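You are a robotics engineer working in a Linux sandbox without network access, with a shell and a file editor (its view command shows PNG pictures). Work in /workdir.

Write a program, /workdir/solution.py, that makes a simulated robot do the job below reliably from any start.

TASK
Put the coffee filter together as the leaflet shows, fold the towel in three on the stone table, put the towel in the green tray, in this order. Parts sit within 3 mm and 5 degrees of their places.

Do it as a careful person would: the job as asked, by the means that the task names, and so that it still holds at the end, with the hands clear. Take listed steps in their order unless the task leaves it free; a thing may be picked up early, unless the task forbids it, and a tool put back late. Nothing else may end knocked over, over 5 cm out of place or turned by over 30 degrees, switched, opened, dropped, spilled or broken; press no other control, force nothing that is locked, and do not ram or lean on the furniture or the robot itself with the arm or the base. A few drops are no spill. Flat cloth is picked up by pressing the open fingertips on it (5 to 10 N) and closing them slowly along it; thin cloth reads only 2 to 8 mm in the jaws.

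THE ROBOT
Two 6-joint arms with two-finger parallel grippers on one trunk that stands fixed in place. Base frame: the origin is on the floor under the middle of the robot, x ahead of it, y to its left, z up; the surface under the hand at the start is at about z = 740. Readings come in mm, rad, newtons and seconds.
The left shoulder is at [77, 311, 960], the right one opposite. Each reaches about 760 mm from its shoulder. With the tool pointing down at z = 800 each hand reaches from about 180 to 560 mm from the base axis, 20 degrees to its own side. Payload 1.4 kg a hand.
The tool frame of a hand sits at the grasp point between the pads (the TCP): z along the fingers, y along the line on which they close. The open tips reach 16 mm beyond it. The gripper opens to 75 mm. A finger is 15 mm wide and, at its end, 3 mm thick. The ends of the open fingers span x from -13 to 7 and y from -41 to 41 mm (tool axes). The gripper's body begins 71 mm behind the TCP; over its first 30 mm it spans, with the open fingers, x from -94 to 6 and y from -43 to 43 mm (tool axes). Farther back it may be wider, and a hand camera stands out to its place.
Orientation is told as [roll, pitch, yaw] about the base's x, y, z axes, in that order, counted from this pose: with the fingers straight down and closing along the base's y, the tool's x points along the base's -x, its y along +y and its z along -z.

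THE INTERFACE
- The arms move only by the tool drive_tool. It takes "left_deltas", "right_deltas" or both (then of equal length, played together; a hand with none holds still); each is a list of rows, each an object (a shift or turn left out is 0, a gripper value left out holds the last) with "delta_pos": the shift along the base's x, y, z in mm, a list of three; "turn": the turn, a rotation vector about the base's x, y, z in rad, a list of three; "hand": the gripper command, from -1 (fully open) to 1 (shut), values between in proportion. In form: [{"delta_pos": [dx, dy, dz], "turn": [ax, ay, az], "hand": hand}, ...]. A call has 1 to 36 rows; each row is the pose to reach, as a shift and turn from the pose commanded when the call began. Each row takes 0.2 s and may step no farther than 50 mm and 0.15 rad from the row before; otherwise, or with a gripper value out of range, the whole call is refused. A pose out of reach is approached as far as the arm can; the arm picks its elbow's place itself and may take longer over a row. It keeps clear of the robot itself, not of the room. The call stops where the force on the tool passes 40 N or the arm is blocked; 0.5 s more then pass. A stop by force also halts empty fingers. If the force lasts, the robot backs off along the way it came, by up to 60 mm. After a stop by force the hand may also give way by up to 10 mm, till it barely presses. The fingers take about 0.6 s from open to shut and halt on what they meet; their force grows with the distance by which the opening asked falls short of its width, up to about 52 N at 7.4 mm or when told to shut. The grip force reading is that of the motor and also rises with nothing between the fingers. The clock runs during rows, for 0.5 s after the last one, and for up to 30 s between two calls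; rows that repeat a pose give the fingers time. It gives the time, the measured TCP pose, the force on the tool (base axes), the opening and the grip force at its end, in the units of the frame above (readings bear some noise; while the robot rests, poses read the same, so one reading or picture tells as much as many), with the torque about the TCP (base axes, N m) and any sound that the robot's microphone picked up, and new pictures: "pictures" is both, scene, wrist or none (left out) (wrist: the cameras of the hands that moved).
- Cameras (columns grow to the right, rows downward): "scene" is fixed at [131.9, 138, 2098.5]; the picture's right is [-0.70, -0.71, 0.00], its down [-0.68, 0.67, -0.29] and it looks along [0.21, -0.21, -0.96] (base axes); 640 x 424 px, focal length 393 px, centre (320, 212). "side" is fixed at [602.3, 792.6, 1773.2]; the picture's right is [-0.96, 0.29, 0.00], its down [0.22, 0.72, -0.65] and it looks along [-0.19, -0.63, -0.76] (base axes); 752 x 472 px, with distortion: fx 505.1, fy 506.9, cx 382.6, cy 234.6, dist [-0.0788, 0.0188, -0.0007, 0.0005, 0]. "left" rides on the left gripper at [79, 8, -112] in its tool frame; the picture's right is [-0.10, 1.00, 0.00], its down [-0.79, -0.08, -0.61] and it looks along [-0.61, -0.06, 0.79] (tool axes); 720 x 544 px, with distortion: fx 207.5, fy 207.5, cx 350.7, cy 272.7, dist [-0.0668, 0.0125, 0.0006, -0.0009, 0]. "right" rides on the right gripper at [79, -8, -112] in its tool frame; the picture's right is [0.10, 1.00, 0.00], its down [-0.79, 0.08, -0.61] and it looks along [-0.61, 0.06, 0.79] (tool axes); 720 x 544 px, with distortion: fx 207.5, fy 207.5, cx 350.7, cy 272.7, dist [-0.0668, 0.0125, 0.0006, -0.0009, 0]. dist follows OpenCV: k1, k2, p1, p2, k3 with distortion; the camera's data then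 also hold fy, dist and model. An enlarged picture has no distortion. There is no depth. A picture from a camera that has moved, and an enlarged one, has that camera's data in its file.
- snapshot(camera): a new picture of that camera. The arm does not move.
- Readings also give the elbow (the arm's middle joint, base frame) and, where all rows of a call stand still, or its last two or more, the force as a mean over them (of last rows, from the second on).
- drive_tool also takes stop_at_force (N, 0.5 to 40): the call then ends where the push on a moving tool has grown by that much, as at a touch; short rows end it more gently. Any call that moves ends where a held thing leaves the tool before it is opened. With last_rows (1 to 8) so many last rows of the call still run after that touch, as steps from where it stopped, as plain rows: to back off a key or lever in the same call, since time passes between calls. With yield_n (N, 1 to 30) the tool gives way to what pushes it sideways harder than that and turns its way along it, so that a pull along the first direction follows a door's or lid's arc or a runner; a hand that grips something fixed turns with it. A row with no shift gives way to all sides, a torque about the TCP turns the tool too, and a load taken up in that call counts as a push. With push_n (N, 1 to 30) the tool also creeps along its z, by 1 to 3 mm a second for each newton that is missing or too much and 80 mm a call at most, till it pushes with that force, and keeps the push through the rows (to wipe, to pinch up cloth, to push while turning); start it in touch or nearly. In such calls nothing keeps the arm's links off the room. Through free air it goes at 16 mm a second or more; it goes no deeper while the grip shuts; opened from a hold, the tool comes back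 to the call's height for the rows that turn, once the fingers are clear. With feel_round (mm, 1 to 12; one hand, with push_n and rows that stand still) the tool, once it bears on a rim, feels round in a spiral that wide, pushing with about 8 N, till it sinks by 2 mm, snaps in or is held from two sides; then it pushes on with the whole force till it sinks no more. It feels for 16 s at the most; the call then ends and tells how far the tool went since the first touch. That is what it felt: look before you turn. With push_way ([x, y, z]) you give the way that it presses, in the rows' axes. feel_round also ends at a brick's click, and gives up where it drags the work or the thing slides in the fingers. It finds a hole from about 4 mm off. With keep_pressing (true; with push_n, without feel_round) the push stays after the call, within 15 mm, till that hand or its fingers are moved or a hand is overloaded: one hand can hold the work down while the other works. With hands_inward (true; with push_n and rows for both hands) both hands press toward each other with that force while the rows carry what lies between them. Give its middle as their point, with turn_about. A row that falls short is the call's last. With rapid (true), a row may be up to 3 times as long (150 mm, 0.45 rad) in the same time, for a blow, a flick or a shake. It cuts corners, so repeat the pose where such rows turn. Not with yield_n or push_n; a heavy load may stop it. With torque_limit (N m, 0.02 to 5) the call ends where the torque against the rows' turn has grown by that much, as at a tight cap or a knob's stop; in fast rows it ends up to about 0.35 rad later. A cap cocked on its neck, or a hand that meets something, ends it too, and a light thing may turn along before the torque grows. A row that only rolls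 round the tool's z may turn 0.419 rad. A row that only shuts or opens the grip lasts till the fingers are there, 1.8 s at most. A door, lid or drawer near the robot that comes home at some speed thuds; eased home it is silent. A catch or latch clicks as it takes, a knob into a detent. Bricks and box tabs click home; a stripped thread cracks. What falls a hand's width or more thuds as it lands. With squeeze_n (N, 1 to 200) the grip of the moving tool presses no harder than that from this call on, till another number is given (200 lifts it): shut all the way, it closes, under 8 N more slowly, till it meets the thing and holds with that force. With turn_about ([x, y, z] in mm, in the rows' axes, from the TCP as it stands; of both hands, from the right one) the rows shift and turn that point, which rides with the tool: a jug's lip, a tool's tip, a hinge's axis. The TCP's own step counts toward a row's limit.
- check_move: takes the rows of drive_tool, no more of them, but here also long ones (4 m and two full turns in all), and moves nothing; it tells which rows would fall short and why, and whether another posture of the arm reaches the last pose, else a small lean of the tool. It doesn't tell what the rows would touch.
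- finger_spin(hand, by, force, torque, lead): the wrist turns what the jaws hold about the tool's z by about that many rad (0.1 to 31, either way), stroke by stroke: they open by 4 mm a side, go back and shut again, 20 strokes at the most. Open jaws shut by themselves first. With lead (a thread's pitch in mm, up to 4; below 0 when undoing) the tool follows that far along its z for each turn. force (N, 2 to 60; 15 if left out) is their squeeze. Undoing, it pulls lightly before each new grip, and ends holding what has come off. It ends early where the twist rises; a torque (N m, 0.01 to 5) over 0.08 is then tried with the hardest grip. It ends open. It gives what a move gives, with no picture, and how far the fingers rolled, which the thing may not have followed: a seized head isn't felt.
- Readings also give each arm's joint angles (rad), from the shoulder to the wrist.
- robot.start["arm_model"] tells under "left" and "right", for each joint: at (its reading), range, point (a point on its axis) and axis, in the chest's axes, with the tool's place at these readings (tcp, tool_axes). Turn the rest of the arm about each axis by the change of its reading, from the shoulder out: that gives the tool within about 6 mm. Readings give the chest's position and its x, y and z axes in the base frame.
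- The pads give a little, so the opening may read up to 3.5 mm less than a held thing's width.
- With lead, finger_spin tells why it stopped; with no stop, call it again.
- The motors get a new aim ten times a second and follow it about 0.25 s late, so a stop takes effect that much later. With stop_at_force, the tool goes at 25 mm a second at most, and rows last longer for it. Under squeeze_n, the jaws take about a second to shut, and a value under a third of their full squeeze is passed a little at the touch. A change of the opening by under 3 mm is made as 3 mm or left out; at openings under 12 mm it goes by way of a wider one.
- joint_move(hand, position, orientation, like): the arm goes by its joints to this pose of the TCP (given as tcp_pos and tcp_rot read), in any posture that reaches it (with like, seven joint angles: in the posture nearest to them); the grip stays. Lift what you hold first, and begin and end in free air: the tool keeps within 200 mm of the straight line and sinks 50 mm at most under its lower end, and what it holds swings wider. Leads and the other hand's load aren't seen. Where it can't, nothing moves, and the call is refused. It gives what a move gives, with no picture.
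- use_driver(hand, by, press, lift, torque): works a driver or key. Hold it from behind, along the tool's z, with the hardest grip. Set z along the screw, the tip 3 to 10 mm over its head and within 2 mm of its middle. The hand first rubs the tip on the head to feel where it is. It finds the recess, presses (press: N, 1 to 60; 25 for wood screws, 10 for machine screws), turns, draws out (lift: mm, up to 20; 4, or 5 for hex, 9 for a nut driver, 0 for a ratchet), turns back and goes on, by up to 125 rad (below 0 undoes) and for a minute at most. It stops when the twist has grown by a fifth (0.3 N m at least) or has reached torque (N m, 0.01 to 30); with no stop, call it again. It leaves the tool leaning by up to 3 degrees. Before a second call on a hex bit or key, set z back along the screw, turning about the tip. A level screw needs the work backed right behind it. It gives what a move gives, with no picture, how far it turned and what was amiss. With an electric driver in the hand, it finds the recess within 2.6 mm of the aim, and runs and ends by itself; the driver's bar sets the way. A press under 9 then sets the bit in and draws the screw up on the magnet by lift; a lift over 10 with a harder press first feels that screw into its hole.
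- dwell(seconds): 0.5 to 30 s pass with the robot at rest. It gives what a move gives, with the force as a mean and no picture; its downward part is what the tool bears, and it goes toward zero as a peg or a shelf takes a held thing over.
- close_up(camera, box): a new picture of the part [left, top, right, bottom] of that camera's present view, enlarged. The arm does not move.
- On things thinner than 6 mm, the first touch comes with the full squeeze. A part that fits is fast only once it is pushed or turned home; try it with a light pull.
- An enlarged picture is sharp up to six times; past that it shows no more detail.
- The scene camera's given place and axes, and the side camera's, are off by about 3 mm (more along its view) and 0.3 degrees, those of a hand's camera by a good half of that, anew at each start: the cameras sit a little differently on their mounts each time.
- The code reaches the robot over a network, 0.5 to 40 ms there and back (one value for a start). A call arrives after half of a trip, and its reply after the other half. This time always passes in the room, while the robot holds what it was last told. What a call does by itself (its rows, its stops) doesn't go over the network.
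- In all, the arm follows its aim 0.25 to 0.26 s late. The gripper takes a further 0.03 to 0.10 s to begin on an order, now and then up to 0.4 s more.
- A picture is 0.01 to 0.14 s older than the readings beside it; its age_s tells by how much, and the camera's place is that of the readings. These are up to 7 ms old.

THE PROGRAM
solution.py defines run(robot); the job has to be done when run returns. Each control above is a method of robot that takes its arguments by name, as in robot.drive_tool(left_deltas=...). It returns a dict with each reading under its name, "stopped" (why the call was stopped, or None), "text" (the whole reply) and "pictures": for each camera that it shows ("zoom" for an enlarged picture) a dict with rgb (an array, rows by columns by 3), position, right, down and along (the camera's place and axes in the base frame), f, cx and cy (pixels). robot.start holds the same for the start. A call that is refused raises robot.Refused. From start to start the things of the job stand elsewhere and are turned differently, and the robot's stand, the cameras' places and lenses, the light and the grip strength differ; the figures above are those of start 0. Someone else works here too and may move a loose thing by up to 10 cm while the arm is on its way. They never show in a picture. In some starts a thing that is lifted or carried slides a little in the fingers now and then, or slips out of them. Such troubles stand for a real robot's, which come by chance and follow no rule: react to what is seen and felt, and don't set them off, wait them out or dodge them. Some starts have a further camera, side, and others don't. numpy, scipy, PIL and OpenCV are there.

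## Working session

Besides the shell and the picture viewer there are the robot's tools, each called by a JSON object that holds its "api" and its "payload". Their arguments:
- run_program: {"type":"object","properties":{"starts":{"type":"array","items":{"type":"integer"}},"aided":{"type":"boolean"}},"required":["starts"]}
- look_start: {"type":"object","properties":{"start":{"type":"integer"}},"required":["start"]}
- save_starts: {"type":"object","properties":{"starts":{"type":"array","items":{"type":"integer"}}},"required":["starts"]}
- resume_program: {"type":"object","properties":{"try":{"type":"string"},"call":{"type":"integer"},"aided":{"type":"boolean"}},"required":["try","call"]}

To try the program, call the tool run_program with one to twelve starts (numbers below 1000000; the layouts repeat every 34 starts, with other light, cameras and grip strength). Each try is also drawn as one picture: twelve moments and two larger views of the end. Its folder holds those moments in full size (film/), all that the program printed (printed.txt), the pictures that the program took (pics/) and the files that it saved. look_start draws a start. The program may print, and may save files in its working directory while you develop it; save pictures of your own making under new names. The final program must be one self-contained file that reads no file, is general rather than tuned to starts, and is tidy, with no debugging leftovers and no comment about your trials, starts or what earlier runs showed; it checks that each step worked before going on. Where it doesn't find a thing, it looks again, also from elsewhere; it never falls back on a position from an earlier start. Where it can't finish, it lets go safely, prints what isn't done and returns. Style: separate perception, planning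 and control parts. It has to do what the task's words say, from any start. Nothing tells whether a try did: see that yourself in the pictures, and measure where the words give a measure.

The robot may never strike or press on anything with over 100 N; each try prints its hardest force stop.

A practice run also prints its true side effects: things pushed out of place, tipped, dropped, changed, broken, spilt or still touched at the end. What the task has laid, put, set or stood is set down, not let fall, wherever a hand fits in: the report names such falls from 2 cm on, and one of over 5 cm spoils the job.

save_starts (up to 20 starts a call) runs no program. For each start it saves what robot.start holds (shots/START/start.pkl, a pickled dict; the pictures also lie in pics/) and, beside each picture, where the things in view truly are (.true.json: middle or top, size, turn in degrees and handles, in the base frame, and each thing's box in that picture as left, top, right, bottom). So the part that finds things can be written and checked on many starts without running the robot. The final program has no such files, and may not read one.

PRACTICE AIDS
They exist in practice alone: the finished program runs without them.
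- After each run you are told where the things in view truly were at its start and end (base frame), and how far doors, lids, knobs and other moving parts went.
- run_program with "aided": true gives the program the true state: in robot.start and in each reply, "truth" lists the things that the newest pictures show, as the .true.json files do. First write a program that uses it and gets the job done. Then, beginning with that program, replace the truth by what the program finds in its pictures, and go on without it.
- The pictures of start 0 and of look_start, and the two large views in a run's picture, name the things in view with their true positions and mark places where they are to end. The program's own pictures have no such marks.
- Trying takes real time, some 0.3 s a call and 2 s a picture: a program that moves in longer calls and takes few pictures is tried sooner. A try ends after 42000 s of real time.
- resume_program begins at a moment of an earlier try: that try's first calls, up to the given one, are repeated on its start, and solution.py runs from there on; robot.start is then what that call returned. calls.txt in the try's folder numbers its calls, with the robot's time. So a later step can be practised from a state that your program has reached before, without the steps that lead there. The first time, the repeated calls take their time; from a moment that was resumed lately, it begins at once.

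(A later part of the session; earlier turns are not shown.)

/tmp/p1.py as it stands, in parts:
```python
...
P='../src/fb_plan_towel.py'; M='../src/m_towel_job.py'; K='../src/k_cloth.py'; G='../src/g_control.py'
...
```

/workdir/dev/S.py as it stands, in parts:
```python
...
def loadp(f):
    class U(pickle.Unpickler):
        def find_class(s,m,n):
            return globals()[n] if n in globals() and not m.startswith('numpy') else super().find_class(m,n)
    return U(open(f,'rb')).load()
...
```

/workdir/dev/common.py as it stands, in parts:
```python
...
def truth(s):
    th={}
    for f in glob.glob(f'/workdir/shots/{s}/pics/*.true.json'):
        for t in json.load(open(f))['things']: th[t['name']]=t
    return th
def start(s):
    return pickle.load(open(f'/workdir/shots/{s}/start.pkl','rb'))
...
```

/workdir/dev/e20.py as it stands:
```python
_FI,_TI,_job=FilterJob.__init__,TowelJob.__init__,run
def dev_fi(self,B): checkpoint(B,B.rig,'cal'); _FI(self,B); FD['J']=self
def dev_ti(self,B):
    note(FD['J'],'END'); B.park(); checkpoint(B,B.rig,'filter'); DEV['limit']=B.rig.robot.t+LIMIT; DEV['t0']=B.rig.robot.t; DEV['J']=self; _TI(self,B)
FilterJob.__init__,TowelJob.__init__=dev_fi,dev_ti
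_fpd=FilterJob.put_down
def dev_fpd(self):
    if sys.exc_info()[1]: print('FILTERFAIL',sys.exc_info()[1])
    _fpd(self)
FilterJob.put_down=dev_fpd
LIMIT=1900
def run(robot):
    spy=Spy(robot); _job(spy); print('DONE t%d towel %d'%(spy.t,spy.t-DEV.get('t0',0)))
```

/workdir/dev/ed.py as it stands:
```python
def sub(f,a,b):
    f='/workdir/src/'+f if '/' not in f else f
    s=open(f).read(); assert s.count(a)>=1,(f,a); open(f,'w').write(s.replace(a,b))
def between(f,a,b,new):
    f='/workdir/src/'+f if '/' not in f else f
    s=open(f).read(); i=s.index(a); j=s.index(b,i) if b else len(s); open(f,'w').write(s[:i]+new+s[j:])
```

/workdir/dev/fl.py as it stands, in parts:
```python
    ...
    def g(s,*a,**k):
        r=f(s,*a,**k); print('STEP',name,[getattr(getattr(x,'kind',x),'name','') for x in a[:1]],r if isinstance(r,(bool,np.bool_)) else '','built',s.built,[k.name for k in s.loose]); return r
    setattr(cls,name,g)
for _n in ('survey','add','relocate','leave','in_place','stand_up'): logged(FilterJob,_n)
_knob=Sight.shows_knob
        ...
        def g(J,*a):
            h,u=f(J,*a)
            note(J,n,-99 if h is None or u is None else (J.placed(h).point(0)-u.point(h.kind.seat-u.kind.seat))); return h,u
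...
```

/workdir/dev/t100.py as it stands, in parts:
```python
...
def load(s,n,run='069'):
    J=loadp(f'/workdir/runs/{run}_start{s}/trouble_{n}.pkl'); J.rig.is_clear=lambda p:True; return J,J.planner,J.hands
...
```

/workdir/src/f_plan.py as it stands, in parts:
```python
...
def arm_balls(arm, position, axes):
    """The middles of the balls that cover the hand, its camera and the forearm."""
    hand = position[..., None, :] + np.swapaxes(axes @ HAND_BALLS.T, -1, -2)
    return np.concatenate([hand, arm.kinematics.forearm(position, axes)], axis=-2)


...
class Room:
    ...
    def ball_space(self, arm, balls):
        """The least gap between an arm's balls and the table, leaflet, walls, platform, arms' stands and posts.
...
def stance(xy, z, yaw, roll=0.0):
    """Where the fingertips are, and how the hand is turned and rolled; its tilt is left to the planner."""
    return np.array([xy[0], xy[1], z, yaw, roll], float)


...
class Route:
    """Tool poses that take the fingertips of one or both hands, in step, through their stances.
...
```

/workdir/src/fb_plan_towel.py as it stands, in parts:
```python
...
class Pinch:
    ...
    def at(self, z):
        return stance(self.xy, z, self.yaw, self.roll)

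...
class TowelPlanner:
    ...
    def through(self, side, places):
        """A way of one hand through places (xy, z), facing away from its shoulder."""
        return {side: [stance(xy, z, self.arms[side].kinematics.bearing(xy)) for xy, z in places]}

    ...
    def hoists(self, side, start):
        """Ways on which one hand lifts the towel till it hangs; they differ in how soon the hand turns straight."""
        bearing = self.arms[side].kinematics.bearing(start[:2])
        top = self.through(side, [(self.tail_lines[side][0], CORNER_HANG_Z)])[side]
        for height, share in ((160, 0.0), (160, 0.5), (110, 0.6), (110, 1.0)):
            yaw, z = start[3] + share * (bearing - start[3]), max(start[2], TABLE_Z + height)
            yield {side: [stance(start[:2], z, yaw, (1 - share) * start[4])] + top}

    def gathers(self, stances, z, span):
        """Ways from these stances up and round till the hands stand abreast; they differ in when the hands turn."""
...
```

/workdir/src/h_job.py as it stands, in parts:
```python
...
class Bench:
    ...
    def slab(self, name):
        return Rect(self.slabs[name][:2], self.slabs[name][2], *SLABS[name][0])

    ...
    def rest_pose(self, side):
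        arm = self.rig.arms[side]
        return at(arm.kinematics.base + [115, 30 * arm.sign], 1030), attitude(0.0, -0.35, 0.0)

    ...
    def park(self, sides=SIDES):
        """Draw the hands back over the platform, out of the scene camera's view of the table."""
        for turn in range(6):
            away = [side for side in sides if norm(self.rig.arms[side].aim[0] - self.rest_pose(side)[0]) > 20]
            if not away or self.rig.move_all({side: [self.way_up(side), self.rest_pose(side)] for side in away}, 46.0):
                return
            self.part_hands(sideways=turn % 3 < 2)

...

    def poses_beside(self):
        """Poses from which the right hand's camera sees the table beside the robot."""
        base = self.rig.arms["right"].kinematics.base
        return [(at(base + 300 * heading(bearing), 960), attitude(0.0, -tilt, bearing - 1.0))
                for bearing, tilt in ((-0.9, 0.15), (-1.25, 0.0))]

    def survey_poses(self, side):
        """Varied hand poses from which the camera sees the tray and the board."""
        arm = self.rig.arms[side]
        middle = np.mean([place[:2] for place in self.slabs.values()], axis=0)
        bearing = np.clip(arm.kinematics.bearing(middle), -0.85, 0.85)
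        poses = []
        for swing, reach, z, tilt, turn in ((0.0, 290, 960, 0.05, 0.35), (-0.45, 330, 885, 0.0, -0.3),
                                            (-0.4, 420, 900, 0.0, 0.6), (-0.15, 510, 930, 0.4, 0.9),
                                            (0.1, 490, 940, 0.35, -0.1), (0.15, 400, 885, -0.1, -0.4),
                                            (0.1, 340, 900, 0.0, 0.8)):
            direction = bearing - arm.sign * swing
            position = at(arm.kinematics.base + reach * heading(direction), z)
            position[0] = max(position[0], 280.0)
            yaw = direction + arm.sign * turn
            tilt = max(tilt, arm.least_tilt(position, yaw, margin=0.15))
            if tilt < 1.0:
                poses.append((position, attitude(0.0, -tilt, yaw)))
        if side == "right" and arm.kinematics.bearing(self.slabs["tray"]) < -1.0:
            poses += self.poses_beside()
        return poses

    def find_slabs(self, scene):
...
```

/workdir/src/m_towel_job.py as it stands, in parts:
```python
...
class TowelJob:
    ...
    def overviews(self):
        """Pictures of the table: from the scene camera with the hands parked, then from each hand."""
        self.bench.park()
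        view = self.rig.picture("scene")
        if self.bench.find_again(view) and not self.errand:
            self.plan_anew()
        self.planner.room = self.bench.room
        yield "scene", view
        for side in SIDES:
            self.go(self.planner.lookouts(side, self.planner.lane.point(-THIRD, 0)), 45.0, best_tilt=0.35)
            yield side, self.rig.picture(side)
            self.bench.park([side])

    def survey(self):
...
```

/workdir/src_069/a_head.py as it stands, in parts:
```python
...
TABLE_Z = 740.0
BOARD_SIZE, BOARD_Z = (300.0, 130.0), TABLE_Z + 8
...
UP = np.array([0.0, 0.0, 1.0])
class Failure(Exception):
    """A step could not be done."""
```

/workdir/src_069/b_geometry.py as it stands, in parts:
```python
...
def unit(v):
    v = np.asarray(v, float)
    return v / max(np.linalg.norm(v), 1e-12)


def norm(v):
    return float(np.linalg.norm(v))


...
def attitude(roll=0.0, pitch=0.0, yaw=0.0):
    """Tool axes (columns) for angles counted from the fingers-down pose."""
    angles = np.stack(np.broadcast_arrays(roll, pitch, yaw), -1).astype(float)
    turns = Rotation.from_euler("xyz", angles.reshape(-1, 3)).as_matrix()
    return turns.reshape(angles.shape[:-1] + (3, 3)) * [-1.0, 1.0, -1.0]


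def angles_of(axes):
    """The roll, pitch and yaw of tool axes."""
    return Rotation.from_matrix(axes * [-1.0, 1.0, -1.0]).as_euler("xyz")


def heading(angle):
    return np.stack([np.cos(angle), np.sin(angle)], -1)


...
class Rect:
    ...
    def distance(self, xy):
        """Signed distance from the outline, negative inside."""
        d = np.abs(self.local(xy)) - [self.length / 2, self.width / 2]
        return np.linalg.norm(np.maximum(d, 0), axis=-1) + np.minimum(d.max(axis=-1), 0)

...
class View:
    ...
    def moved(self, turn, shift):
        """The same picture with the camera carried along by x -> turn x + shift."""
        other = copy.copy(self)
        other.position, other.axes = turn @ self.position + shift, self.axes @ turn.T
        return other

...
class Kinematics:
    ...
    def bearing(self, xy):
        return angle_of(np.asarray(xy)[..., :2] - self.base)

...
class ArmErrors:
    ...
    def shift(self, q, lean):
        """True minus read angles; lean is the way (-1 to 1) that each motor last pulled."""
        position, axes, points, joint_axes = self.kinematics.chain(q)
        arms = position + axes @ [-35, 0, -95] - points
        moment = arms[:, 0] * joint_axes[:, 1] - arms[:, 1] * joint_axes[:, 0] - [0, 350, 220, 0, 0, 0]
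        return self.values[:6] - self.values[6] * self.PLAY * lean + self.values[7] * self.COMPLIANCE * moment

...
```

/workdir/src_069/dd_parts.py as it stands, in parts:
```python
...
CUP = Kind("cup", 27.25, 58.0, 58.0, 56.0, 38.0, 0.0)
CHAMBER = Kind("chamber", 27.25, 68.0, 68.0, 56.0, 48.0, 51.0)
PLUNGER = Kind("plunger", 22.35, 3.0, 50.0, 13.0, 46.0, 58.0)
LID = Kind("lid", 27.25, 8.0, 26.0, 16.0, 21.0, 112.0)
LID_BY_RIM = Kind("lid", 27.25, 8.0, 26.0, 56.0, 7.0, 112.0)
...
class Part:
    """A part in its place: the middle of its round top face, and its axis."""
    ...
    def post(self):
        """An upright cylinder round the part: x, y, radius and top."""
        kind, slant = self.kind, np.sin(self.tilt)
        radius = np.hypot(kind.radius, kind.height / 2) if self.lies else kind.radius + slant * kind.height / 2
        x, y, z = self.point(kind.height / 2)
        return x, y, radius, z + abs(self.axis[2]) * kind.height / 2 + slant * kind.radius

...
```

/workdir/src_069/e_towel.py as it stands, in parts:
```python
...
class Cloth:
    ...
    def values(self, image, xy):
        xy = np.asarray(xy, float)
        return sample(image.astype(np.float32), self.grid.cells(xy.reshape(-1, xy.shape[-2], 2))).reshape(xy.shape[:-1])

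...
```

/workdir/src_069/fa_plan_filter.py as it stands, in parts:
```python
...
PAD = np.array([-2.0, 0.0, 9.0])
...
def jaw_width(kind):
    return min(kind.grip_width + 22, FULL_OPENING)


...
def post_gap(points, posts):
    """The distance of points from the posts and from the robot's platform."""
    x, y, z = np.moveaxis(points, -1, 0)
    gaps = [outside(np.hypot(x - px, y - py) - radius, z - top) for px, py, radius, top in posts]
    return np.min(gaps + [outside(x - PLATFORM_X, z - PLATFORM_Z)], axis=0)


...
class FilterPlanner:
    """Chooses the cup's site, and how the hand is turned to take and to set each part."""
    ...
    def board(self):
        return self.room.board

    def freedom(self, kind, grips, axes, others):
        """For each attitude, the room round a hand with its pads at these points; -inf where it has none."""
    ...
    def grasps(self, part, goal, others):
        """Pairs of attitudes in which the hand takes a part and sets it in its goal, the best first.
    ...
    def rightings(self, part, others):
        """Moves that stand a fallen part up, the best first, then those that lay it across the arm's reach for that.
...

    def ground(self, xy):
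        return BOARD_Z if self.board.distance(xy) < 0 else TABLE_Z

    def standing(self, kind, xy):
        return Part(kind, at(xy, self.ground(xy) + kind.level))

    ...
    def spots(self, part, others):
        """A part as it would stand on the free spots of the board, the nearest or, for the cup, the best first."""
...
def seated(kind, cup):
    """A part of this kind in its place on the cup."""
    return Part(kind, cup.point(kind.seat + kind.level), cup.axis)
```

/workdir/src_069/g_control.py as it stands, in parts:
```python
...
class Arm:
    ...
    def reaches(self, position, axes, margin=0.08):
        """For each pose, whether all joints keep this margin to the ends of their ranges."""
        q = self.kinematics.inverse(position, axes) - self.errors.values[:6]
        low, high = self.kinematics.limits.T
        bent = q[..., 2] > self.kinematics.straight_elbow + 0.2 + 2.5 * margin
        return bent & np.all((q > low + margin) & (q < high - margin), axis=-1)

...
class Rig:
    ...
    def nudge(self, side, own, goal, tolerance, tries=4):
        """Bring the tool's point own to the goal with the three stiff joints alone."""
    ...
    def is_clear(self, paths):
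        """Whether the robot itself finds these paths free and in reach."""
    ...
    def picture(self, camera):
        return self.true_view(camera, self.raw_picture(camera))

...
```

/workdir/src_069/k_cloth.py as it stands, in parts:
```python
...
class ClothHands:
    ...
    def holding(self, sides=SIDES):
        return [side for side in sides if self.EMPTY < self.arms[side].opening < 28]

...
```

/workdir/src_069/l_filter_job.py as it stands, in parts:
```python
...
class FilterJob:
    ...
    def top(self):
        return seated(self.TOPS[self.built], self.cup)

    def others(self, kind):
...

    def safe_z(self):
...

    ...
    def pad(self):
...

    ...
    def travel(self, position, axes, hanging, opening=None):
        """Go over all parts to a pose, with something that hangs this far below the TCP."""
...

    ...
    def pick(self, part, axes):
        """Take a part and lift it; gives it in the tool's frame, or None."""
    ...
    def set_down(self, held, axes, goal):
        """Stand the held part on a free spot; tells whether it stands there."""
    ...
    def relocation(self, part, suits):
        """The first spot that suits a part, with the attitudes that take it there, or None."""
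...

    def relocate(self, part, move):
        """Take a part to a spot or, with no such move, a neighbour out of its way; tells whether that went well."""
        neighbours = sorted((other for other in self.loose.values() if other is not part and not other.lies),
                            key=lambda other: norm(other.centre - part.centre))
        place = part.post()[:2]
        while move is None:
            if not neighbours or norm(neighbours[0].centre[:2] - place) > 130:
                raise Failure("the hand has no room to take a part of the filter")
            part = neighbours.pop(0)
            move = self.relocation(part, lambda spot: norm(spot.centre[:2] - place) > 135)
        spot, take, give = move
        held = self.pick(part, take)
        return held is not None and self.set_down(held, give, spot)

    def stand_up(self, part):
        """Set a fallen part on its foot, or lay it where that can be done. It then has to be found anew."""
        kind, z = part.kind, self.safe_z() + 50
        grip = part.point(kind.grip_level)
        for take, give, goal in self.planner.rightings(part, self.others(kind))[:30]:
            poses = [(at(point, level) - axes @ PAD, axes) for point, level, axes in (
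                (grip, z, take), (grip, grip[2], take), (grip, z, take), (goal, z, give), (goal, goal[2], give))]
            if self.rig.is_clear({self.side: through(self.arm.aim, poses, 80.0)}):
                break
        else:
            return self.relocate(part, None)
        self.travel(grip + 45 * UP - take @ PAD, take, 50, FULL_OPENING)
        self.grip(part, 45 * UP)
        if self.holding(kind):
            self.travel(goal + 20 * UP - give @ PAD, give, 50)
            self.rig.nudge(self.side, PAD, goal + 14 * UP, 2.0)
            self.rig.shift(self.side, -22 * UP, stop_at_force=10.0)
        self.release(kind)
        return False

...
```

```bash
cd /workdir/dev; cat > /tmp/p.py <<'E'
from ed import *
sub('fa_plan_filter.py','''    def ground(self, xy):''','''    def pushes(self, part, others):
        """Strokes with which both fingertips push a hemmed-in part into the open, the best first.

        A stroke gives the hand's attitude and the first and the last place of the pads.
        """
        (*middle, radius, _), kinematics, strokes = part.post(), self.arm.kinematics, []
        rolls = np.array([0.0, -0.35, 0.35])[:, None, None]
        axes = attitude(rolls, -self.TILTS, kinematics.bearing(middle) + self.TURNS).reshape(-1, 3, 3)
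        for way, length in itertools.product(heading(np.arange(16) * np.pi / 8), (45, 75)):
            first, last, goal = middle + np.outer([-radius - 16, length - radius, length], way)
            first, last = (at(xy, max(map(self.ground, (first, middle, last))) + 15) for xy in (first, last))
            room = np.minimum(self.freedom(PLUNGER, first + np.outer([0, 40, 80], UP), axes, others + [part]),
                              self.freedom(PLUNGER, [(first + last) / 2, last, last + 60 * UP], axes, others))
            worth = np.where(abs(axes[:, :2, 1] @ way) < 0.25, 2 * room - 30 * axes[:, 2, 2], -np.inf)
            gain = (min(post_gap(at(goal, BOARD_Z), [other.post() for other in others]), 85)
                    - max(abs(norm(goal - kinematics.base) - 370) - 60, 0))
            blocked = self.board.distance(middle) > 0 and self.board.distance(goal) < radius
            if np.isfinite(worth.max()) and not blocked and self.room.table.distance(goal) < -radius:
                strokes.append((worth.max() + gain, axes[worth.argmax()], first, last))
        return [stroke[1:] for stroke in sorted(strokes, key=by_worth, reverse=True)]

    def ground(self, xy):''')
between('l_filter_job.py','    def relocate(self, part, move):','    def stand_up(self, part):','''    def relocate(self, part, move):
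        """Take a part to a spot or, with no such move, make room round it; tells whether all is still known."""
        neighbours = sorted((other for other in self.loose.values() if other is not part and not other.lies),
                            key=lambda other: norm(other.centre - part.centre))
        taken, place = part, part.post()[:2]
        while move is None:
            if not neighbours or norm(neighbours[0].centre[:2] - place) > 130:
                return self.push_free(part)
            taken = neighbours.pop(0)
            move = self.relocation(taken, lambda spot: norm(spot.centre[:2] - place) > 135)
        spot, take, give = move
        held = self.pick(taken, take)
        return held is not None and self.set_down(held, give, spot)

    def push_free(self, part):
        """Push a part that the hand has no room to take into the open. It then has to be found anew."""
        rig, side, z = self.rig, self.side, self.safe_z() + 25
        for axes, first, last in self.planner.pushes(part, self.others(part.kind)):
            poses = [(point - axes @ PAD, axes) for point in (at(first, z), first, last)]
            if rig.is_clear({side: through(self.arm.aim, poses, 80.0)}):
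                self.travel(at(first, z) - axes @ PAD, axes, 20, jaw_width(PLUNGER))
                for point in (first + 45 * UP, first, last):
                    if rig.shift(side, point - self.pad(), stop_at_force=14.0):
                        rig.nudge(side, PAD, point, 2.0, 2)
                rig.shift(side, 8 * unit(first - last))
                rig.shift(side, (z - self.pad()[2]) * UP)
                return False
        raise Failure("the hand has no room to take a part of the filter")

''')
E
PYTHONPATH=.:$PYTHONPATH python3 /tmp/p.py
cat > t104.py <<'E'
from S import *
B=loadp('/workdir/runs/069_start276/ck_cal.pkl')[0]; P=FilterPlanner(B.room,B.rig.arms); print(B.slabs['board'],P.arm.side)
ax=unit(np.array([.3,.5,-.8])); lid=Part(LID_BY_RIM,np.array([440,257.7,760.8])-5*ax,ax); top=Part(CHAMBER,[396.3,298.8,867])
t=time.time(); S_=P.pushes(lid,[top]); print(len(S_),time.time()-t)
for a,f,l in S_[:6]:
    w=unit(l-f); g=lid.moved(np.eye(3),w*(norm(l-f)-16)); print(np.array(angles_of(a)),f,l,norm((g.centre-top.centre)[:2]),B.slab('board').distance(g.centre),len(P.rightings(g,[top])))
# random placements round the stack
rng=np.random.default_rng(0); n=0;ok=0;then=0
for i in range(40):
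    d=heading(rng.uniform(0,6.28)); a=heading(rng.uniform(0,6.28)); ax=unit(at(.6*a,-.8)); xy=top.centre[:2]+rng.uniform(58,85)*d
    lid=Part(LID_BY_RIM,at(xy,P.ground(xy)+13)-5*ax,ax) if i%2 else P.standing(LID,xy)
    can=lambda p:P.rightings(p,[top]) if p.lies else P.grasps(p,seated(LID,P.standing(CUP,top.centre)),[top]) or any(P.grasps(p,s,[top]) for s in P.spots(p,[top])[:40:8])
    if can(lid): continue
    n+=1; S_=P.pushes(lid,[top]); ok+=bool(S_)
    if S_: a,f,l=S_[0]; then+=bool(can(lid.moved(np.eye(3),unit(l-f)*(norm(l-f)-16))))
print(n,ok,then)
E
time python3 t104.py
```

```text
[433.95 295.09   0.04] left
17 0.6706809997558594
[ 0.35 -0.2   0.89] [457.68 300.38 763.  ] [422.85 216.3  763.  ] 113.7185402864566 43.17553426784211 324
[ 0.35 -0.1   0.69] [472.66 290.36 763.  ] [408.32 226.02 763.  ] 97.2652486894015 25.973690223244276 225
[ 0.35 -0.4   0.69] [407.34 225.04 763.  ] [471.68 289.38 763.  ] 95.68139335729678 -54.15898454586424 103
[ 0.35 -0.4   0.29] [397.32 240.02 763.  ] [481.4  274.85 763.  ] 112.47030372072315 -50.88898841614998 158
[ 0.35 -0.3   0.09] [397.32 240.02 763.  ] [453.68 263.37 763.  ] 87.8227365714597 -40.50685809586831 169
[ 0.35 -0.2   0.89] [457.68 300.38 763.  ] [434.33 244.02 763.  ] 88.7819540808291 15.931855514526958 276
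6 6 6
real	0m7.475s
user	0m6.990s
sys	0m0.665s
```

```bash
cd /workdir/dev; cat > /tmp/p.py <<'E'
from ed import *
between('h_job.py','    def poses_beside(self):','    def survey_poses(self, side):','''    def poses_beside(self):
        """Poses from which the right hand sees the table beside the robot, unless the tray is known to be ahead."""
        kinematics = self.rig.arms["right"].kinematics
        if self.slabs["tray"] is not None and kinematics.bearing(self.slabs["tray"]) > -1.0:
            return []
        return [(at(kinematics.base + 300 * heading(bearing), 960), attitude(0.0, -tilt, bearing - 1.0))
                for bearing, tilt in ((-0.9, 0.15), (-1.25, 0.0))]

''')
sub('h_job.py','''        if side == "right" and arm.kinematics.bearing(self.slabs["tray"]) < -1.0:
            poses += self.poses_beside()
        return poses
''','''        return poses + (self.poses_beside() if side == "right" else [])
''')
sub('m_towel_job.py','''        yield "scene", view
''','''        yield "scene", view
        for pose in self.bench.poses_beside():
            self.rig.move("right", *pose, step=46.0)
            yield "right", self.rig.picture("right")
            self.bench.park(["right"])
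''')
E
PYTHONPATH=.:$PYTHONPATH python3 /tmp/p.py; grep -n "def find_towel" -A16 ../src/e_towel.py; grep -n "def bearing" -A3 ../src/b_geometry.py
cat > t105.py <<'E'
from t100 import *
for s in (286,304):
    B=loadp(f'/workdir/runs/069_start{s}/ck_cal.pkl')[0]; arm=B.rig.arms['right']; B.posts=[(600,0,28,800)]
    ps=B.survey_poses('right'); rest=B.rest_pose('right')
    for seq in ([rest]+ps+[rest],[rest,ps[-1],rest],[rest,ps[-2],rest]):
        path=through(seq[0],seq[1:],46.); p=np.array([x[0] for x in path]); R=np.array([x[1] for x in path])
        print(s,len(p),(~arm.reaches(p,R,0.)).sum(),np.nanmin(B.room.ball_space(arm,arm_balls(arm,p,R))))
for s in range(34):
    T=truth(s); t=T['green tray']['centre']; print(s,round(np.arctan2(t[1]+300,t[0]-60),2),end='; ')
print()
for s,n in ((252,458),(252,851),(252,1168),(372,1048),(372,1318),(372,1342),(406,958),(406,1296)):
    J,P,H=load(s,n); side=H.holding()[0]; print(s,n,side,[int(Route(P.room,P.arms,w,40.).lack) for w in P.hoists(side,H.stance(side))])
E
python3 t105.py
```

```text
32:def find_towel(view, middle, table, ignore):
33-    """The middle and the radius of the towel in a picture that may blur its lines, or None."""
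34-    points = Grid(middle, 520, 1.5).points()
35-    points = points[towel_mask(1.8 * redness(view, at(points, TABLE_Z + 2), table)[0] * ~ignore(points))]
36-    if len(points) < 1500:
37-        return None
38-    middle, radius = cv2.minEnclosingCircle(points.astype(np.float32))
39-    return np.array(middle), radius
40-
41-
42-def hang_length(view, tip, table):
43-    """How far the towel hangs below the fingertips, in a picture from the side."""
44-    aside, drop = np.meshgrid(np.arange(-120, 121, 1.5), np.arange(0, 500, 1.5))
45-    points = at(tip[:2] + aside[..., None] * left_of(unit((tip - view.position)[:2])), tip[2] - drop)
46-    return float(drop[towel_mask(redness(view, points, table)[0])].max(initial=0))
47-
48-
217:    def bearing(self, xy):
218-        return angle_of(np.asarray(xy)[..., :2] - self.base)
219-
220-    def shape(self, position, axes):
286 83 0 -38.658282425064755
286 38 0 36.66090546599919
286 32 0 36.66090546599919
304 82 0 23.452337571128126
304 38 0 36.66090546599922
304 32 0 36.66090546599922
0 -0.5; 1 -0.29; 2 -0.26; 3 -0.11; 4 -0.21; 5 -0.45; 6 0.03; 7 0.28; 8 -0.03; Traceback (most recent call last):
  File "/workdir/dev/t105.py", line 9, in <module>
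    T=truth(s); t=T['green tray']['centre']; print(s,round(np.arctan2(t[1]+300,t[0]-60),2),end='; ')
                  ~^^^^^^^^^^^^^^
KeyError: 'green tray'
```

```bash
cd /workdir/dev; sed -i "s/t=T\['green tray'\]\['centre'\]/t=T.get('green tray',{}).get('centre',[1e3,-300])/; s/np.nanmin(B.room.ball_space(arm,arm_balls(arm,p,R))))/np.nanmin(B.room.ball_space(arm,arm_balls(arm,p,R))),p[B.room.ball_space(arm,arm_balls(arm,p,R))<10].astype(int).tolist())/" t105.py; python3 t105.py; grep -E "^#(25[0-1]|27[2-4]) " ../runs/069_start286/log.txt | cut -c1-330; grep -B6 -A1 "^#250 " ../runs/069_start286/log.txt | cut -c1-150
```

```text
286 83 0 -38.658282425064755 [[382, -411, 886], [393, -412, 888], [405, -414, 890], [416, -415, 892], [428, -416, 894], [439, -417, 896], [451, -419, 898], [462, -420, 900], [483, -400, 906], [505, -380, 912], [526, -360, 918]]
286 38 0 36.66090546599919 []
286 32 0 36.66090546599919 []
304 82 0 23.452337571128126 []
304 38 0 36.66090546599922 []
304 32 0 36.66090546599922 []
0 -0.5; 1 -0.29; 2 -0.26; 3 -0.11; 4 -0.21; 5 -0.45; 6 0.03; 7 0.28; 8 -0.03; 9 0.0; 10 -0.4; 11 -0.37; 12 0.19; 13 -0.01; 14 -1.72; 15 0.0; 16 -0.25; 17 -0.48; 18 0.19; 19 -0.29; 20 -0.03; 21 0.31; 22 -0.06; 23 0.15; 24 -0.03; 25 -0.29; 26 -0.12; 27 -0.1; 28 0.03; 29 -0.31; 30 0.07; 31 -0.12; 32 -1.19; 33 0.33; 
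252 458 left [27, 0, 0, 0]
252 851 right [103, 103, 103, 103]
252 1168 left [103, 103, 3, 3]
372 1048 left [103, 0, 0, 0]
372 1318 left [103, 0, 0, 0]
372 1342 right [103, 0, 0, 0]
406 958 left [103, 103, 103, 103]
406 1296 left [103, 0, 0, 0]
#250 t=250/372 r[5] [370.6, -104.7, 764.1] F[0.4, 1.0, 7.9] op 74.8  stops so far: 1, the hardest at 44 N stopped in row 3 (right hand): the force on the tool passed its limit at 44 N (the readings are from after the stop); the commanded pose is now the measured one
#251 t=251/375 r[2] [364.5, -112.2, 773.1] F[2.4, 0.9, -1.3] op 75.0  stops so far: 1, the hardest at 44 N
#273 t=279/431 r[5] [372.0, -100.0, 764.9] F[1.7, -0.2, 10.8] op 74.7  stops so far: 2, the hardest at 44 N stopped in row 3 (right hand): the force on the tool passed its limit at 43 N (the readings are from after the stop); the commanded pose is now the measured one
#274 t=280/433 r[2] [365.7, -107.7, 774.1] F[1.9, 0.6, -0.9] op 75.0  stops so far: 2, the hardest at 44 N
#240 t=239/339 r[10] [350.4, -125.2, 760.3] F[-0.5, 0.7, 0.7] op 75.0 {'push_n': 3.0, 'push_way': [0, 0, -1]}
#241 t=240/340 r[1] [355.5, -122.2, 763.7] F[-0.5, -1.5, -1.1] op 75.0 
#243 t=242/345 r[5] [365.3, -109.1, 760.5] F[-2.0, -3.0, 1.4] op 74.8 
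#245 t=244/352 r[1] [365.3, -108.7, 762.8] F[0.6, -0.2, -2.4] op 75.0 
#247 t=246/358 r[1] [364.2, -110.2, 764.5] F[3.3, 1.5, -1.6] op 75.0 
#248 t=248/364 r[6] [371.0, -105.0, 763.6] F[-6.3, -7.6, 19.9] op 74.8 
#250 t=250/372 r[5] [370.6, -104.7, 764.1] F[0.4, 1.0, 7.9] op 74.8  stops so far: 1, the hardest at 44 N stopped in row 3 (right hand): the force on 
#251 t=251/375 r[2] [364.5, -112.2, 773.1] F[2.4, 0.9, -1.3] op 75.0  stops so far: 1, the hardest at 44 N
```

```bash
cd /workdir/dev; cat > /tmp/p.py <<'E'
from ed import *
between('fb_plan_towel.py','        for height, share in ((160, 0.0)','    def gathers(','''        for height, share, back in ((160, 0.0, 0), (160, 0.5, 0), (110, 0.6, 0), (110, 0.3, 60), (110, 0.3, 120)):
            yaw, z = start[3] + share * (bearing - start[3]), max(start[2], TABLE_Z + height)
            yield {side: [stance(start[:2] - back * heading(bearing), z, yaw, (1 - share) * start[4])] + top}

''')
E
PYTHONPATH=.:$PYTHONPATH python3 /tmp/p.py; python3 t105.py | tail -8; sed -i 's/^LIMIT=1900/LIMIT=1600/' e20.py; sed -i "s/'in_place','stand_up')/'in_place','stand_up','push_free')/" fl.py; ./mk.sh harness.py cl0.py cl1.py fl.py tw.py e20.py; python3 undefined.py; rm -rf ../src_070; cp -r ../src ../src_070
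```

```text
252 458 left [27, 0, 0, 0, 7]
252 851 right [103, 103, 103, 0, 0]
252 1168 left [103, 103, 3, 0, 0]
372 1048 left [103, 0, 0, 0, 0]
372 1318 left [103, 0, 0, 0, 0]
372 1342 right [103, 0, 0, 0, 0]
406 958 left [103, 103, 103, 0, 0]
406 1296 left [103, 0, 0, 0, 0]
name draw_cloth 3337
attrs {'co_name': 3424, 'ModuleType': 3202, 'f_code': 3424, 'mid': 3237, 'snapshot': 3278, 'dwell': 1897, 'drive_tool': 1953, 'format_exc': 3461, 'check_move': 2023, 'extract_tb': 3383}
```

{"api": "run_program", "payload": {"starts": [276,184,218,252,286,320,338,372,406,440,283,285], "aided": true}}

```text
start 276: the program ran to its end; ended at 1422 s after 928 calls; force stops 0; side effects: none; picture: runs/070_start276/film.png
truly, at the start (base frame, mm): plain filter cup middle [577.0, 277.0, 777.0], turned -28.0 degrees; pierced filter chamber middle [318.0, 240.0, 782.0], turned -114.0 degrees; filter plunger middle [294.0, 323.0, 773.0], turned -167.0 degrees; filter lid middle [466.0, 301.0, 761.0], turned 93.0 degrees; towel middle [499.0, -58.0, 761.0], its own corners [[565.0, -69.0, 741.0], [538.0, -157.0, 741.0], [508.0, -146.0, 765.0], [416.0, 2.0, 741.0]], 23% lying open; stone table top [595.0, -50.0, 740.0], turned -90.0 degrees; towel tray top [393.0, -372.0, 744.0], turned -97.0 degrees; green tray middle [393.0, -372.0, 751.0], turned -97.0 degrees; coffee filter board middle [431.0, 299.0, 744.0], turned -87.0 degrees
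truly, at the end (base frame, mm): plain filter cup middle [392.0, 303.0, 777.0], turned -24.0 degrees; pierced filter chamber middle [392.0, 304.0, 833.0], turned -103.0 degrees; filter plunger middle [391.0, 302.0, 831.0], turned 154.0 degrees; filter lid middle [393.0, 303.0, 873.0], turned 60.0 degrees; towel middle [394.0, -373.0, 748.0], its own corners [[537.0, -320.0, 747.0], [270.0, -318.0, 748.0], [249.0, -422.0, 759.0], [526.0, -443.0, 749.0]], 35% lying open; stone table top [595.0, -50.0, 740.0], turned -90.0 degrees; towel tray top [388.0, -372.0, 744.0], turned -96.0 degrees; green tray middle [388.0, -372.0, 751.0], turned -96.0 degrees; coffee filter board middle [431.0, 299.0, 744.0], turned -87.0 degrees

start 184: the program ran to its end; ended at 1245 s after 902 calls; force stops 0; side effects: none; picture: runs/070_start184/film.png
truly, at the start (base frame, mm): plain filter cup middle [322.0, -41.0, 777.0], turned 1.0 degrees; pierced filter chamber middle [556.0, -161.0, 782.0], turned -131.0 degrees; filter plunger middle [375.0, 34.0, 773.0], turned 134.0 degrees; filter lid middle [451.0, -130.0, 761.0], turned 45.0 degrees; towel middle [319.0, -360.0, 762.0], its own corners [[338.0, -399.0, 741.0], [235.0, -412.0, 741.0], [274.0, -429.0, 776.0], [438.0, -299.0, 741.0]], 21% lying open; stone table top [350.0, -421.0, 740.0], turned -135.0 degrees; green tray middle [35.0, -461.0, 751.0], turned -134.0 degrees; coffee filter leaflet middle [662.0, -494.0, 873.0], turned -129.0 degrees; coffee filter board middle [426.0, -105.0, 744.0], turned -135.0 degrees
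truly, at the end (base frame, mm): plain filter cup middle [326.0, -34.0, 777.0], turned 11.0 degrees; pierced filter chamber middle [326.0, -33.0, 833.0], turned -94.0 degrees; filter plunger middle [326.0, -31.0, 831.0], turned 177.0 degrees; filter lid middle [325.0, -33.0, 873.0], turned 78.0 degrees; towel middle [34.0, -473.0, 747.0], its own corners [[76.0, -614.0, 758.0], [-94.0, -403.0, 765.0], [-18.0, -329.0, 745.0], [169.0, -542.0, 745.0]], 34% lying open; stone table top [350.0, -421.0, 740.0], turned -135.0 degrees; green tray middle [37.0, -468.0, 751.0], turned -134.0 degrees; coffee filter board middle [423.0, -110.0, 744.0], turned -134.0 degrees

start 218: the program ran to its end; ended at 1894 s after 1237 calls; force stops 1, the hardest at 42 N; side effects: checked towel is still touched; picture: runs/070_start218/film.png
truly, at the start (base frame, mm): plain filter cup middle [322.0, -41.0, 777.0], turned 1.0 degrees; pierced filter chamber middle [556.0, -161.0, 782.0], turned -131.0 degrees; filter plunger middle [375.0, 34.0, 773.0], turned 134.0 degrees; filter lid middle [451.0, -129.0, 761.0], turned 45.0 degrees; towel middle [319.0, -360.0, 762.0], its own corners [[338.0, -398.0, 741.0], [236.0, -412.0, 741.0], [274.0, -429.0, 776.0], [438.0, -299.0, 741.0]], 21% lying open; stone table top [350.0, -421.0, 740.0], turned -135.0 degrees; green tray middle [35.0, -461.0, 751.0], turned -134.0 degrees; coffee filter leaflet middle [662.0, -494.0, 873.0], turned -129.0 degrees
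truly, at the end (base frame, mm): plain filter cup middle [480.0, 134.0, 777.0], turned 2.0 degrees; pierced filter chamber middle [479.0, 134.0, 833.0], turned -109.0 degrees; filter plunger middle [478.0, 133.0, 831.0], turned 172.0 degrees; filter lid middle [478.0, 134.0, 873.0], turned 58.0 degrees; towel middle [225.0, -259.0, 792.0], its own corners [[290.0, -78.0, 747.0], [245.0, -267.0, 746.0], [253.0, -345.0, 943.0], [212.0, -236.0, 754.0]], 20% lying open; stone table top [350.0, -421.0, 740.0], turned -135.0 degrees; green tray middle [35.0, -461.0, 751.0], turned -134.0 degrees; coffee filter board middle [578.0, 48.0, 744.0], turned -140.0 degrees

start 252: the program ran to its end; ended at 1569 s after 1278 calls; force stops 0; side effects: none; picture: runs/070_start252/film.png
truly, at the start (base frame, mm): plain filter cup middle [322.0, -41.0, 777.0], turned 1.0 degrees; pierced filter chamber middle [556.0, -161.0, 782.0], turned -131.0 degrees; filter plunger middle [375.0, 34.0, 773.0], turned 134.0 degrees; filter lid middle [451.0, -129.0, 761.0], turned 45.0 degrees; towel middle [319.0, -360.0, 762.0], its own corners [[338.0, -398.0, 741.0], [236.0, -412.0, 741.0], [274.0, -429.0, 776.0], [438.0, -299.0, 741.0]], 21% lying open; stone table top [350.0, -421.0, 740.0], turned -135.0 degrees; towel tray top [35.0, -461.0, 744.0], turned -134.0 degrees; coffee filter board middle [426.0, -105.0, 744.0], turned -135.0 degrees; green tray middle [35.0, -461.0, 751.0], turned -134.0 degrees; coffee filter leaflet middle [662.0, -494.0, 873.0], turned -129.0 degrees
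truly, at the end (base frame, mm): plain filter cup middle [336.0, -8.0, 777.0], turned 7.0 degrees; pierced filter chamber middle [336.0, -6.0, 833.0], turned -95.0 degrees; filter plunger middle [337.0, -8.0, 831.0], turned 174.0 degrees; filter lid middle [337.0, -6.0, 873.0], turned 77.0 degrees; towel middle [319.0, -360.0, 762.0], its own corners [[338.0, -398.0, 741.0], [236.0, -412.0, 741.0], [274.0, -429.0, 776.0], [438.0, -299.0, 741.0]], 21% lying open; stone table top [350.0, -421.0, 740.0], turned -135.0 degrees; towel tray top [35.0, -461.0, 744.0], turned -134.0 degrees; green tray middle [35.0, -461.0, 751.0], turned -134.0 degrees; coffee filter board middle [426.0, -105.0, 744.0], turned -135.0 degrees

start 286: the program ran to its end; ended at 1484 s after 1036 calls; force stops 0; side effects: none; picture: runs/070_start286/film.png
truly, at the start (base frame, mm): plain filter cup middle [322.0, -41.0, 777.0], turned 1.0 degrees; pierced filter chamber middle [556.0, -161.0, 782.0], turned -131.0 degrees; filter plunger middle [375.0, 34.0, 773.0], turned 134.0 degrees; filter lid middle [451.0, -129.0, 761.0], turned 45.0 degrees; towel middle [319.0, -360.0, 762.0], its own corners [[338.0, -398.0, 741.0], [236.0, -412.0, 741.0], [274.0, -429.0, 776.0], [438.0, -299.0, 741.0]], 21% lying open; stone table top [350.0, -421.0, 740.0], turned -135.0 degrees; towel tray top [35.0, -461.0, 744.0], turned -134.0 degrees; green tray middle [35.0, -461.0, 751.0], turned -134.0 degrees; coffee filter board middle [426.0, -105.0, 744.0], turned -135.0 degrees; coffee filter leaflet middle [662.0, -494.0, 873.0], turned -129.0 degrees
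truly, at the end (base frame, mm): plain filter cup middle [327.0, -14.0, 777.0], turned 0.0 degrees; pierced filter chamber middle [326.0, -15.0, 833.0], turned -83.0 degrees; filter plunger middle [327.0, -17.0, 831.0], turned -172.0 degrees; filter lid middle [326.0, -15.0, 873.0], turned 93.0 degrees; towel middle [28.0, -472.0, 748.0], its own corners [[-111.0, -421.0, 761.0], [70.0, -589.0, 747.0], [175.0, -520.0, 745.0], [-26.0, -326.0, 745.0]], 34% lying open; stone table top [350.0, -421.0, 740.0], turned -135.0 degrees; towel tray top [39.0, -470.0, 744.0], turned -133.0 degrees; green tray middle [39.0, -470.0, 751.0], turned -133.0 degrees; coffee filter board middle [425.0, -107.0, 744.0], turned -134.0 degrees

start 320: the program ran to its end; ended at 1867 s after 1261 calls; force stops 0; side effects: none; picture: runs/070_start320/film.png
truly, at the start (base frame, mm): plain filter cup middle [322.0, -41.0, 777.0], turned 1.0 degrees; pierced filter chamber middle [556.0, -161.0, 782.0], turned -131.0 degrees; filter plunger middle [375.0, 34.0, 773.0], turned 134.0 degrees; filter lid middle [451.0, -129.0, 761.0], turned 45.0 degrees; towel middle [319.0, -360.0, 762.0], its own corners [[338.0, -398.0, 741.0], [236.0, -412.0, 741.0], [274.0, -429.0, 776.0], [438.0, -299.0, 741.0]], 21% lying open; stone table top [350.0, -421.0, 740.0], turned -135.0 degrees; towel tray top [35.0, -461.0, 744.0], turned -134.0 degrees; coffee filter board middle [426.0, -105.0, 744.0], turned -135.0 degrees; green tray middle [35.0, -461.0, 751.0], turned -134.0 degrees
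truly, at the end (base frame, mm): plain filter cup middle [499.0, 136.0, 777.0], turned 7.0 degrees; pierced filter chamber middle [498.0, 136.0, 833.0], turned -103.0 degrees; filter plunger middle [498.0, 135.0, 831.0], turned 170.0 degrees; filter lid middle [497.0, 136.0, 873.0], turned 68.0 degrees; towel middle [309.0, -234.0, 749.0], its own corners [[374.0, -113.0, 751.0], [314.0, -380.0, 763.0], [182.0, -314.0, 741.0], [345.0, -130.0, 743.0]], 31% lying open; stone table top [350.0, -421.0, 740.0], turned -135.0 degrees; towel tray top [35.0, -461.0, 744.0], turned -134.0 degrees; green tray middle [35.0, -461.0, 751.0], turned -134.0 degrees

start 338: the program ran to its end; ended at 1980 s after 1303 calls; force stops 0; side effects: none; picture: runs/070_start338/film.png
truly, at the start (base frame, mm): plain filter cup middle [718.0, -186.0, 775.0], turned 18.0 degrees; pierced filter chamber middle [506.0, -131.0, 782.0], turned 25.0 degrees; filter plunger middle [444.0, -28.0, 770.0], turned 42.0 degrees; filter lid middle [596.0, -161.0, 761.0], turned 41.0 degrees; towel middle [334.0, -346.0, 768.0], its own corners [[361.0, -383.0, 741.0], [281.0, -419.0, 741.0], [308.0, -426.0, 763.0], [321.0, -259.0, 791.0]], 17% lying open; stone table top [456.0, -456.0, 740.0], turned -135.0 degrees; towel tray top [141.0, -505.0, 744.0], turned -123.0 degrees; green tray middle [141.0, -505.0, 751.0], turned -123.0 degrees
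truly, at the end (base frame, mm): plain filter cup middle [602.0, 85.0, 777.0], turned -36.0 degrees; pierced filter chamber middle [603.0, 86.0, 833.0], turned 17.0 degrees; filter plunger middle [603.0, 84.0, 831.0], turned 39.0 degrees; filter lid middle [603.0, 86.0, 873.0], turned 54.0 degrees; towel middle [437.0, -207.0, 744.0], its own corners [[431.0, 0.0, 741.0], [600.0, -220.0, 741.0], [521.0, -379.0, 760.0], [395.0, -142.0, 742.0]], 60% lying open; stone table top [456.0, -456.0, 740.0], turned -135.0 degrees; towel tray top [141.0, -505.0, 744.0], turned -123.0 degrees; green tray middle [141.0, -505.0, 751.0], turned -123.0 degrees

start 372: the program ran to its end; ended at 1952 s after 1191 calls; force stops 0; side effects: none; picture: runs/070_start372/film.png
truly, at the start (base frame, mm): plain filter cup middle [718.0, -186.0, 775.0], turned 18.0 degrees; pierced filter chamber middle [506.0, -131.0, 782.0], turned 25.0 degrees; filter plunger middle [444.0, -28.0, 770.0], turned 42.0 degrees; filter lid middle [596.0, -161.0, 761.0], turned 41.0 degrees; towel middle [334.0, -346.0, 768.0], its own corners [[361.0, -383.0, 741.0], [281.0, -419.0, 741.0], [308.0, -426.0, 763.0], [321.0, -259.0, 791.0]], 17% lying open; stone table top [456.0, -456.0, 740.0], turned -135.0 degrees; towel tray top [141.0, -505.0, 744.0], turned -123.0 degrees; green tray middle [141.0, -505.0, 751.0], turned -123.0 degrees
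truly, at the end (base frame, mm): plain filter cup middle [590.0, 80.0, 777.0], turned 39.0 degrees; pierced filter chamber middle [591.0, 81.0, 833.0], turned 20.0 degrees; filter plunger middle [591.0, 81.0, 831.0], turned 34.0 degrees; filter lid middle [591.0, 81.0, 873.0], turned 53.0 degrees; towel middle [431.0, -219.0, 746.0], its own corners [[517.0, -319.0, 766.0], [364.0, -145.0, 757.0], [477.0, -35.0, 741.0], [604.0, -208.0, 741.0]], 59% lying open; stone table top [456.0, -456.0, 740.0], turned -135.0 degrees; towel tray top [141.0, -505.0, 744.0], turned -123.0 degrees; green tray middle [141.0, -505.0, 751.0], turned -123.0 degrees

start 406: the program ran to its end; ended at 1956 s after 1233 calls; force stops 0; side effects: none; picture: runs/070_start406/film.png
truly, at the start (base frame, mm): plain filter cup middle [718.0, -186.0, 775.0], turned 18.0 degrees; pierced filter chamber middle [506.0, -131.0, 782.0], turned 25.0 degrees; filter plunger middle [444.0, -28.0, 770.0], turned 42.0 degrees; filter lid middle [596.0, -161.0, 761.0], turned 41.0 degrees; towel middle [334.0, -346.0, 768.0], its own corners [[361.0, -383.0, 741.0], [281.0, -419.0, 741.0], [308.0, -426.0, 763.0], [321.0, -259.0, 791.0]], 17% lying open; stone table top [456.0, -456.0, 740.0], turned -135.0 degrees; towel tray top [141.0, -505.0, 744.0], turned -123.0 degrees; green tray middle [141.0, -505.0, 751.0], turned -123.0 degrees
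truly, at the end (base frame, mm): plain filter cup middle [606.0, 81.0, 777.0], turned -116.0 degrees; pierced filter chamber middle [607.0, 82.0, 833.0], turned 28.0 degrees; filter plunger middle [607.0, 83.0, 831.0], turned 31.0 degrees; filter lid middle [607.0, 82.0, 873.0], turned 53.0 degrees; towel middle [426.0, -295.0, 751.0], its own corners [[504.0, -505.0, 741.0], [392.0, -310.0, 746.0], [452.0, -165.0, 744.0], [330.0, -194.0, 753.0]], 31% lying open; stone table top [456.0, -456.0, 740.0], turned -135.0 degrees; towel tray top [141.0, -505.0, 744.0], turned -123.0 degrees; green tray middle [141.0, -505.0, 751.0], turned -123.0 degrees

start 440: the program ran to its end; ended at 1988 s after 1253 calls; force stops 0; side effects: checked towel is still touched; picture: runs/070_start440/film.png
truly, at the start (base frame, mm): plain filter cup middle [718.0, -186.0, 775.0], turned 18.0 degrees; pierced filter chamber middle [506.0, -131.0, 782.0], turned 25.0 degrees; filter plunger middle [444.0, -28.0, 770.0], turned 42.0 degrees; filter lid middle [596.0, -161.0, 761.0], turned 41.0 degrees; towel middle [334.0, -346.0, 768.0], its own corners [[361.0, -383.0, 741.0], [281.0, -419.0, 741.0], [308.0, -426.0, 763.0], [321.0, -259.0, 791.0]], 17% lying open; stone table top [456.0, -456.0, 740.0], turned -135.0 degrees; towel tray top [141.0, -505.0, 744.0], turned -123.0 degrees; green tray middle [141.0, -505.0, 751.0], turned -123.0 degrees
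truly, at the end (base frame, mm): plain filter cup middle [588.0, 82.0, 777.0], turned -36.0 degrees; pierced filter chamber middle [588.0, 83.0, 833.0], turned 16.0 degrees; filter plunger middle [587.0, 83.0, 831.0], turned 32.0 degrees; filter lid middle [589.0, 84.0, 873.0], turned 52.0 degrees; towel middle [312.0, -272.0, 751.0], its own corners [[504.0, -282.0, 741.0], [348.0, -405.0, 741.0], [322.0, -221.0, 741.0], [221.0, -126.0, 762.0]], 58% lying open; stone table top [456.0, -456.0, 740.0], turned -135.0 degrees; towel tray top [141.0, -505.0, 744.0], turned -123.0 degrees; coffee filter board middle [644.0, -6.0, 744.0], turned -141.0 degrees; coffee filter leaflet middle [762.0, -490.0, 873.0], turned -133.0 degrees; green tray middle [141.0, -505.0, 751.0], turned -123.0 degrees; mint chutney pot middle [742.0, -57.0, 523.0], turned -135.0 degrees; snack board middle [824.0, -138.0, 504.0], turned -135.0 degrees; soya carton middle [851.0, -165.0, 524.0], turned -135.0 degrees

start 283: the program ran to its end; ended at 842 s after 662 calls; force stops 0; side effects: none; picture: runs/070_start283/film.png
truly, at the start (base frame, mm): plain filter cup middle [534.0, 152.0, 777.0], turned 88.0 degrees; pierced filter chamber middle [382.0, 264.0, 782.0], turned 58.0 degrees; filter plunger middle [221.0, 244.0, 770.0], turned -57.0 degrees; filter lid middle [521.0, 233.0, 761.0], turned 69.0 degrees; towel middle [434.0, -112.0, 762.0], its own corners [[481.0, -129.0, 741.0], [442.0, -219.0, 741.0], [453.0, -206.0, 752.0], [454.0, 2.0, 741.0]], 21% lying open; stone table top [545.0, -100.0, 740.0], turned -90.0 degrees; towel tray top [370.0, -419.0, 744.0], turned -86.0 degrees; green tray middle [370.0, -419.0, 751.0], turned -86.0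 degrees; coffee filter board middle [385.0, 204.0, 744.0], turned -89.0 degrees
truly, at the end (base frame, mm): plain filter cup middle [456.0, 197.0, 777.0], turned 92.0 degrees; pierced filter chamber middle [457.0, 197.0, 833.0], turned 51.0 degrees; filter plunger middle [457.0, 196.0, 831.0], turned 5.0 degrees; filter lid middle [456.0, 197.0, 873.0], turned 64.0 degrees; towel middle [364.0, -415.0, 752.0], its own corners [[239.0, -499.0, 763.0], [517.0, -471.0, 748.0], [497.0, -331.0, 748.0], [215.0, -375.0, 751.0]], 37% lying open; stone table top [545.0, -100.0, 740.0], turned -90.0 degrees; towel tray top [366.0, -417.0, 744.0], turned -86.0 degrees; green tray middle [366.0, -417.0, 751.0], turned -86.0 degrees; coffee filter board middle [385.0, 204.0, 744.0], turned -89.0 degrees

start 285: the program ran to its end; ended at 659 s after 515 calls; force stops 0; side effects: none; picture: runs/070_start285/film.png
truly, at the start (base frame, mm): plain filter cup middle [590.0, 328.0, 775.0], turned 15.0 degrees; pierced filter chamber middle [496.0, 327.0, 782.0], turned 87.0 degrees; filter plunger middle [287.0, 407.0, 773.0], turned 166.0 degrees; filter lid middle [318.0, 296.0, 759.0], turned 180.0 degrees; towel middle [381.0, 87.0, 769.0], its own corners [[437.0, 78.0, 741.0], [448.0, -15.0, 741.0], [449.0, 23.0, 771.0], [369.0, 187.0, 741.0]], 17% lying open; stone table top [595.0, 50.0, 740.0], turned -90.0 degrees; towel tray top [450.0, -303.0, 744.0], turned -104.0 degrees; coffee filter board middle [425.0, 373.0, 744.0], turned -89.0 degrees; green tray middle [450.0, -303.0, 751.0], turned -104.0 degrees
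truly, at the end (base frame, mm): plain filter cup middle [460.0, 398.0, 777.0], turned 2.0 degrees; pierced filter chamber middle [460.0, 397.0, 833.0], turned 108.0 degrees; filter plunger middle [460.0, 396.0, 831.0], turned 134.0 degrees; filter lid middle [461.0, 397.0, 873.0], turned 160.0 degrees; towel middle [452.0, -300.0, 750.0], its own corners [[299.0, -327.0, 752.0], [560.0, -396.0, 757.0], [602.0, -269.0, 748.0], [324.0, -214.0, 745.0]], 35% lying open; stone table top [595.0, 50.0, 740.0], turned -90.0 degrees; towel tray top [447.0, -303.0, 744.0], turned -104.0 degrees; coffee filter board middle [425.0, 373.0, 744.0], turned -89.0 degrees; green tray middle [447.0, -303.0, 751.0], turned -104.0 degrees
```

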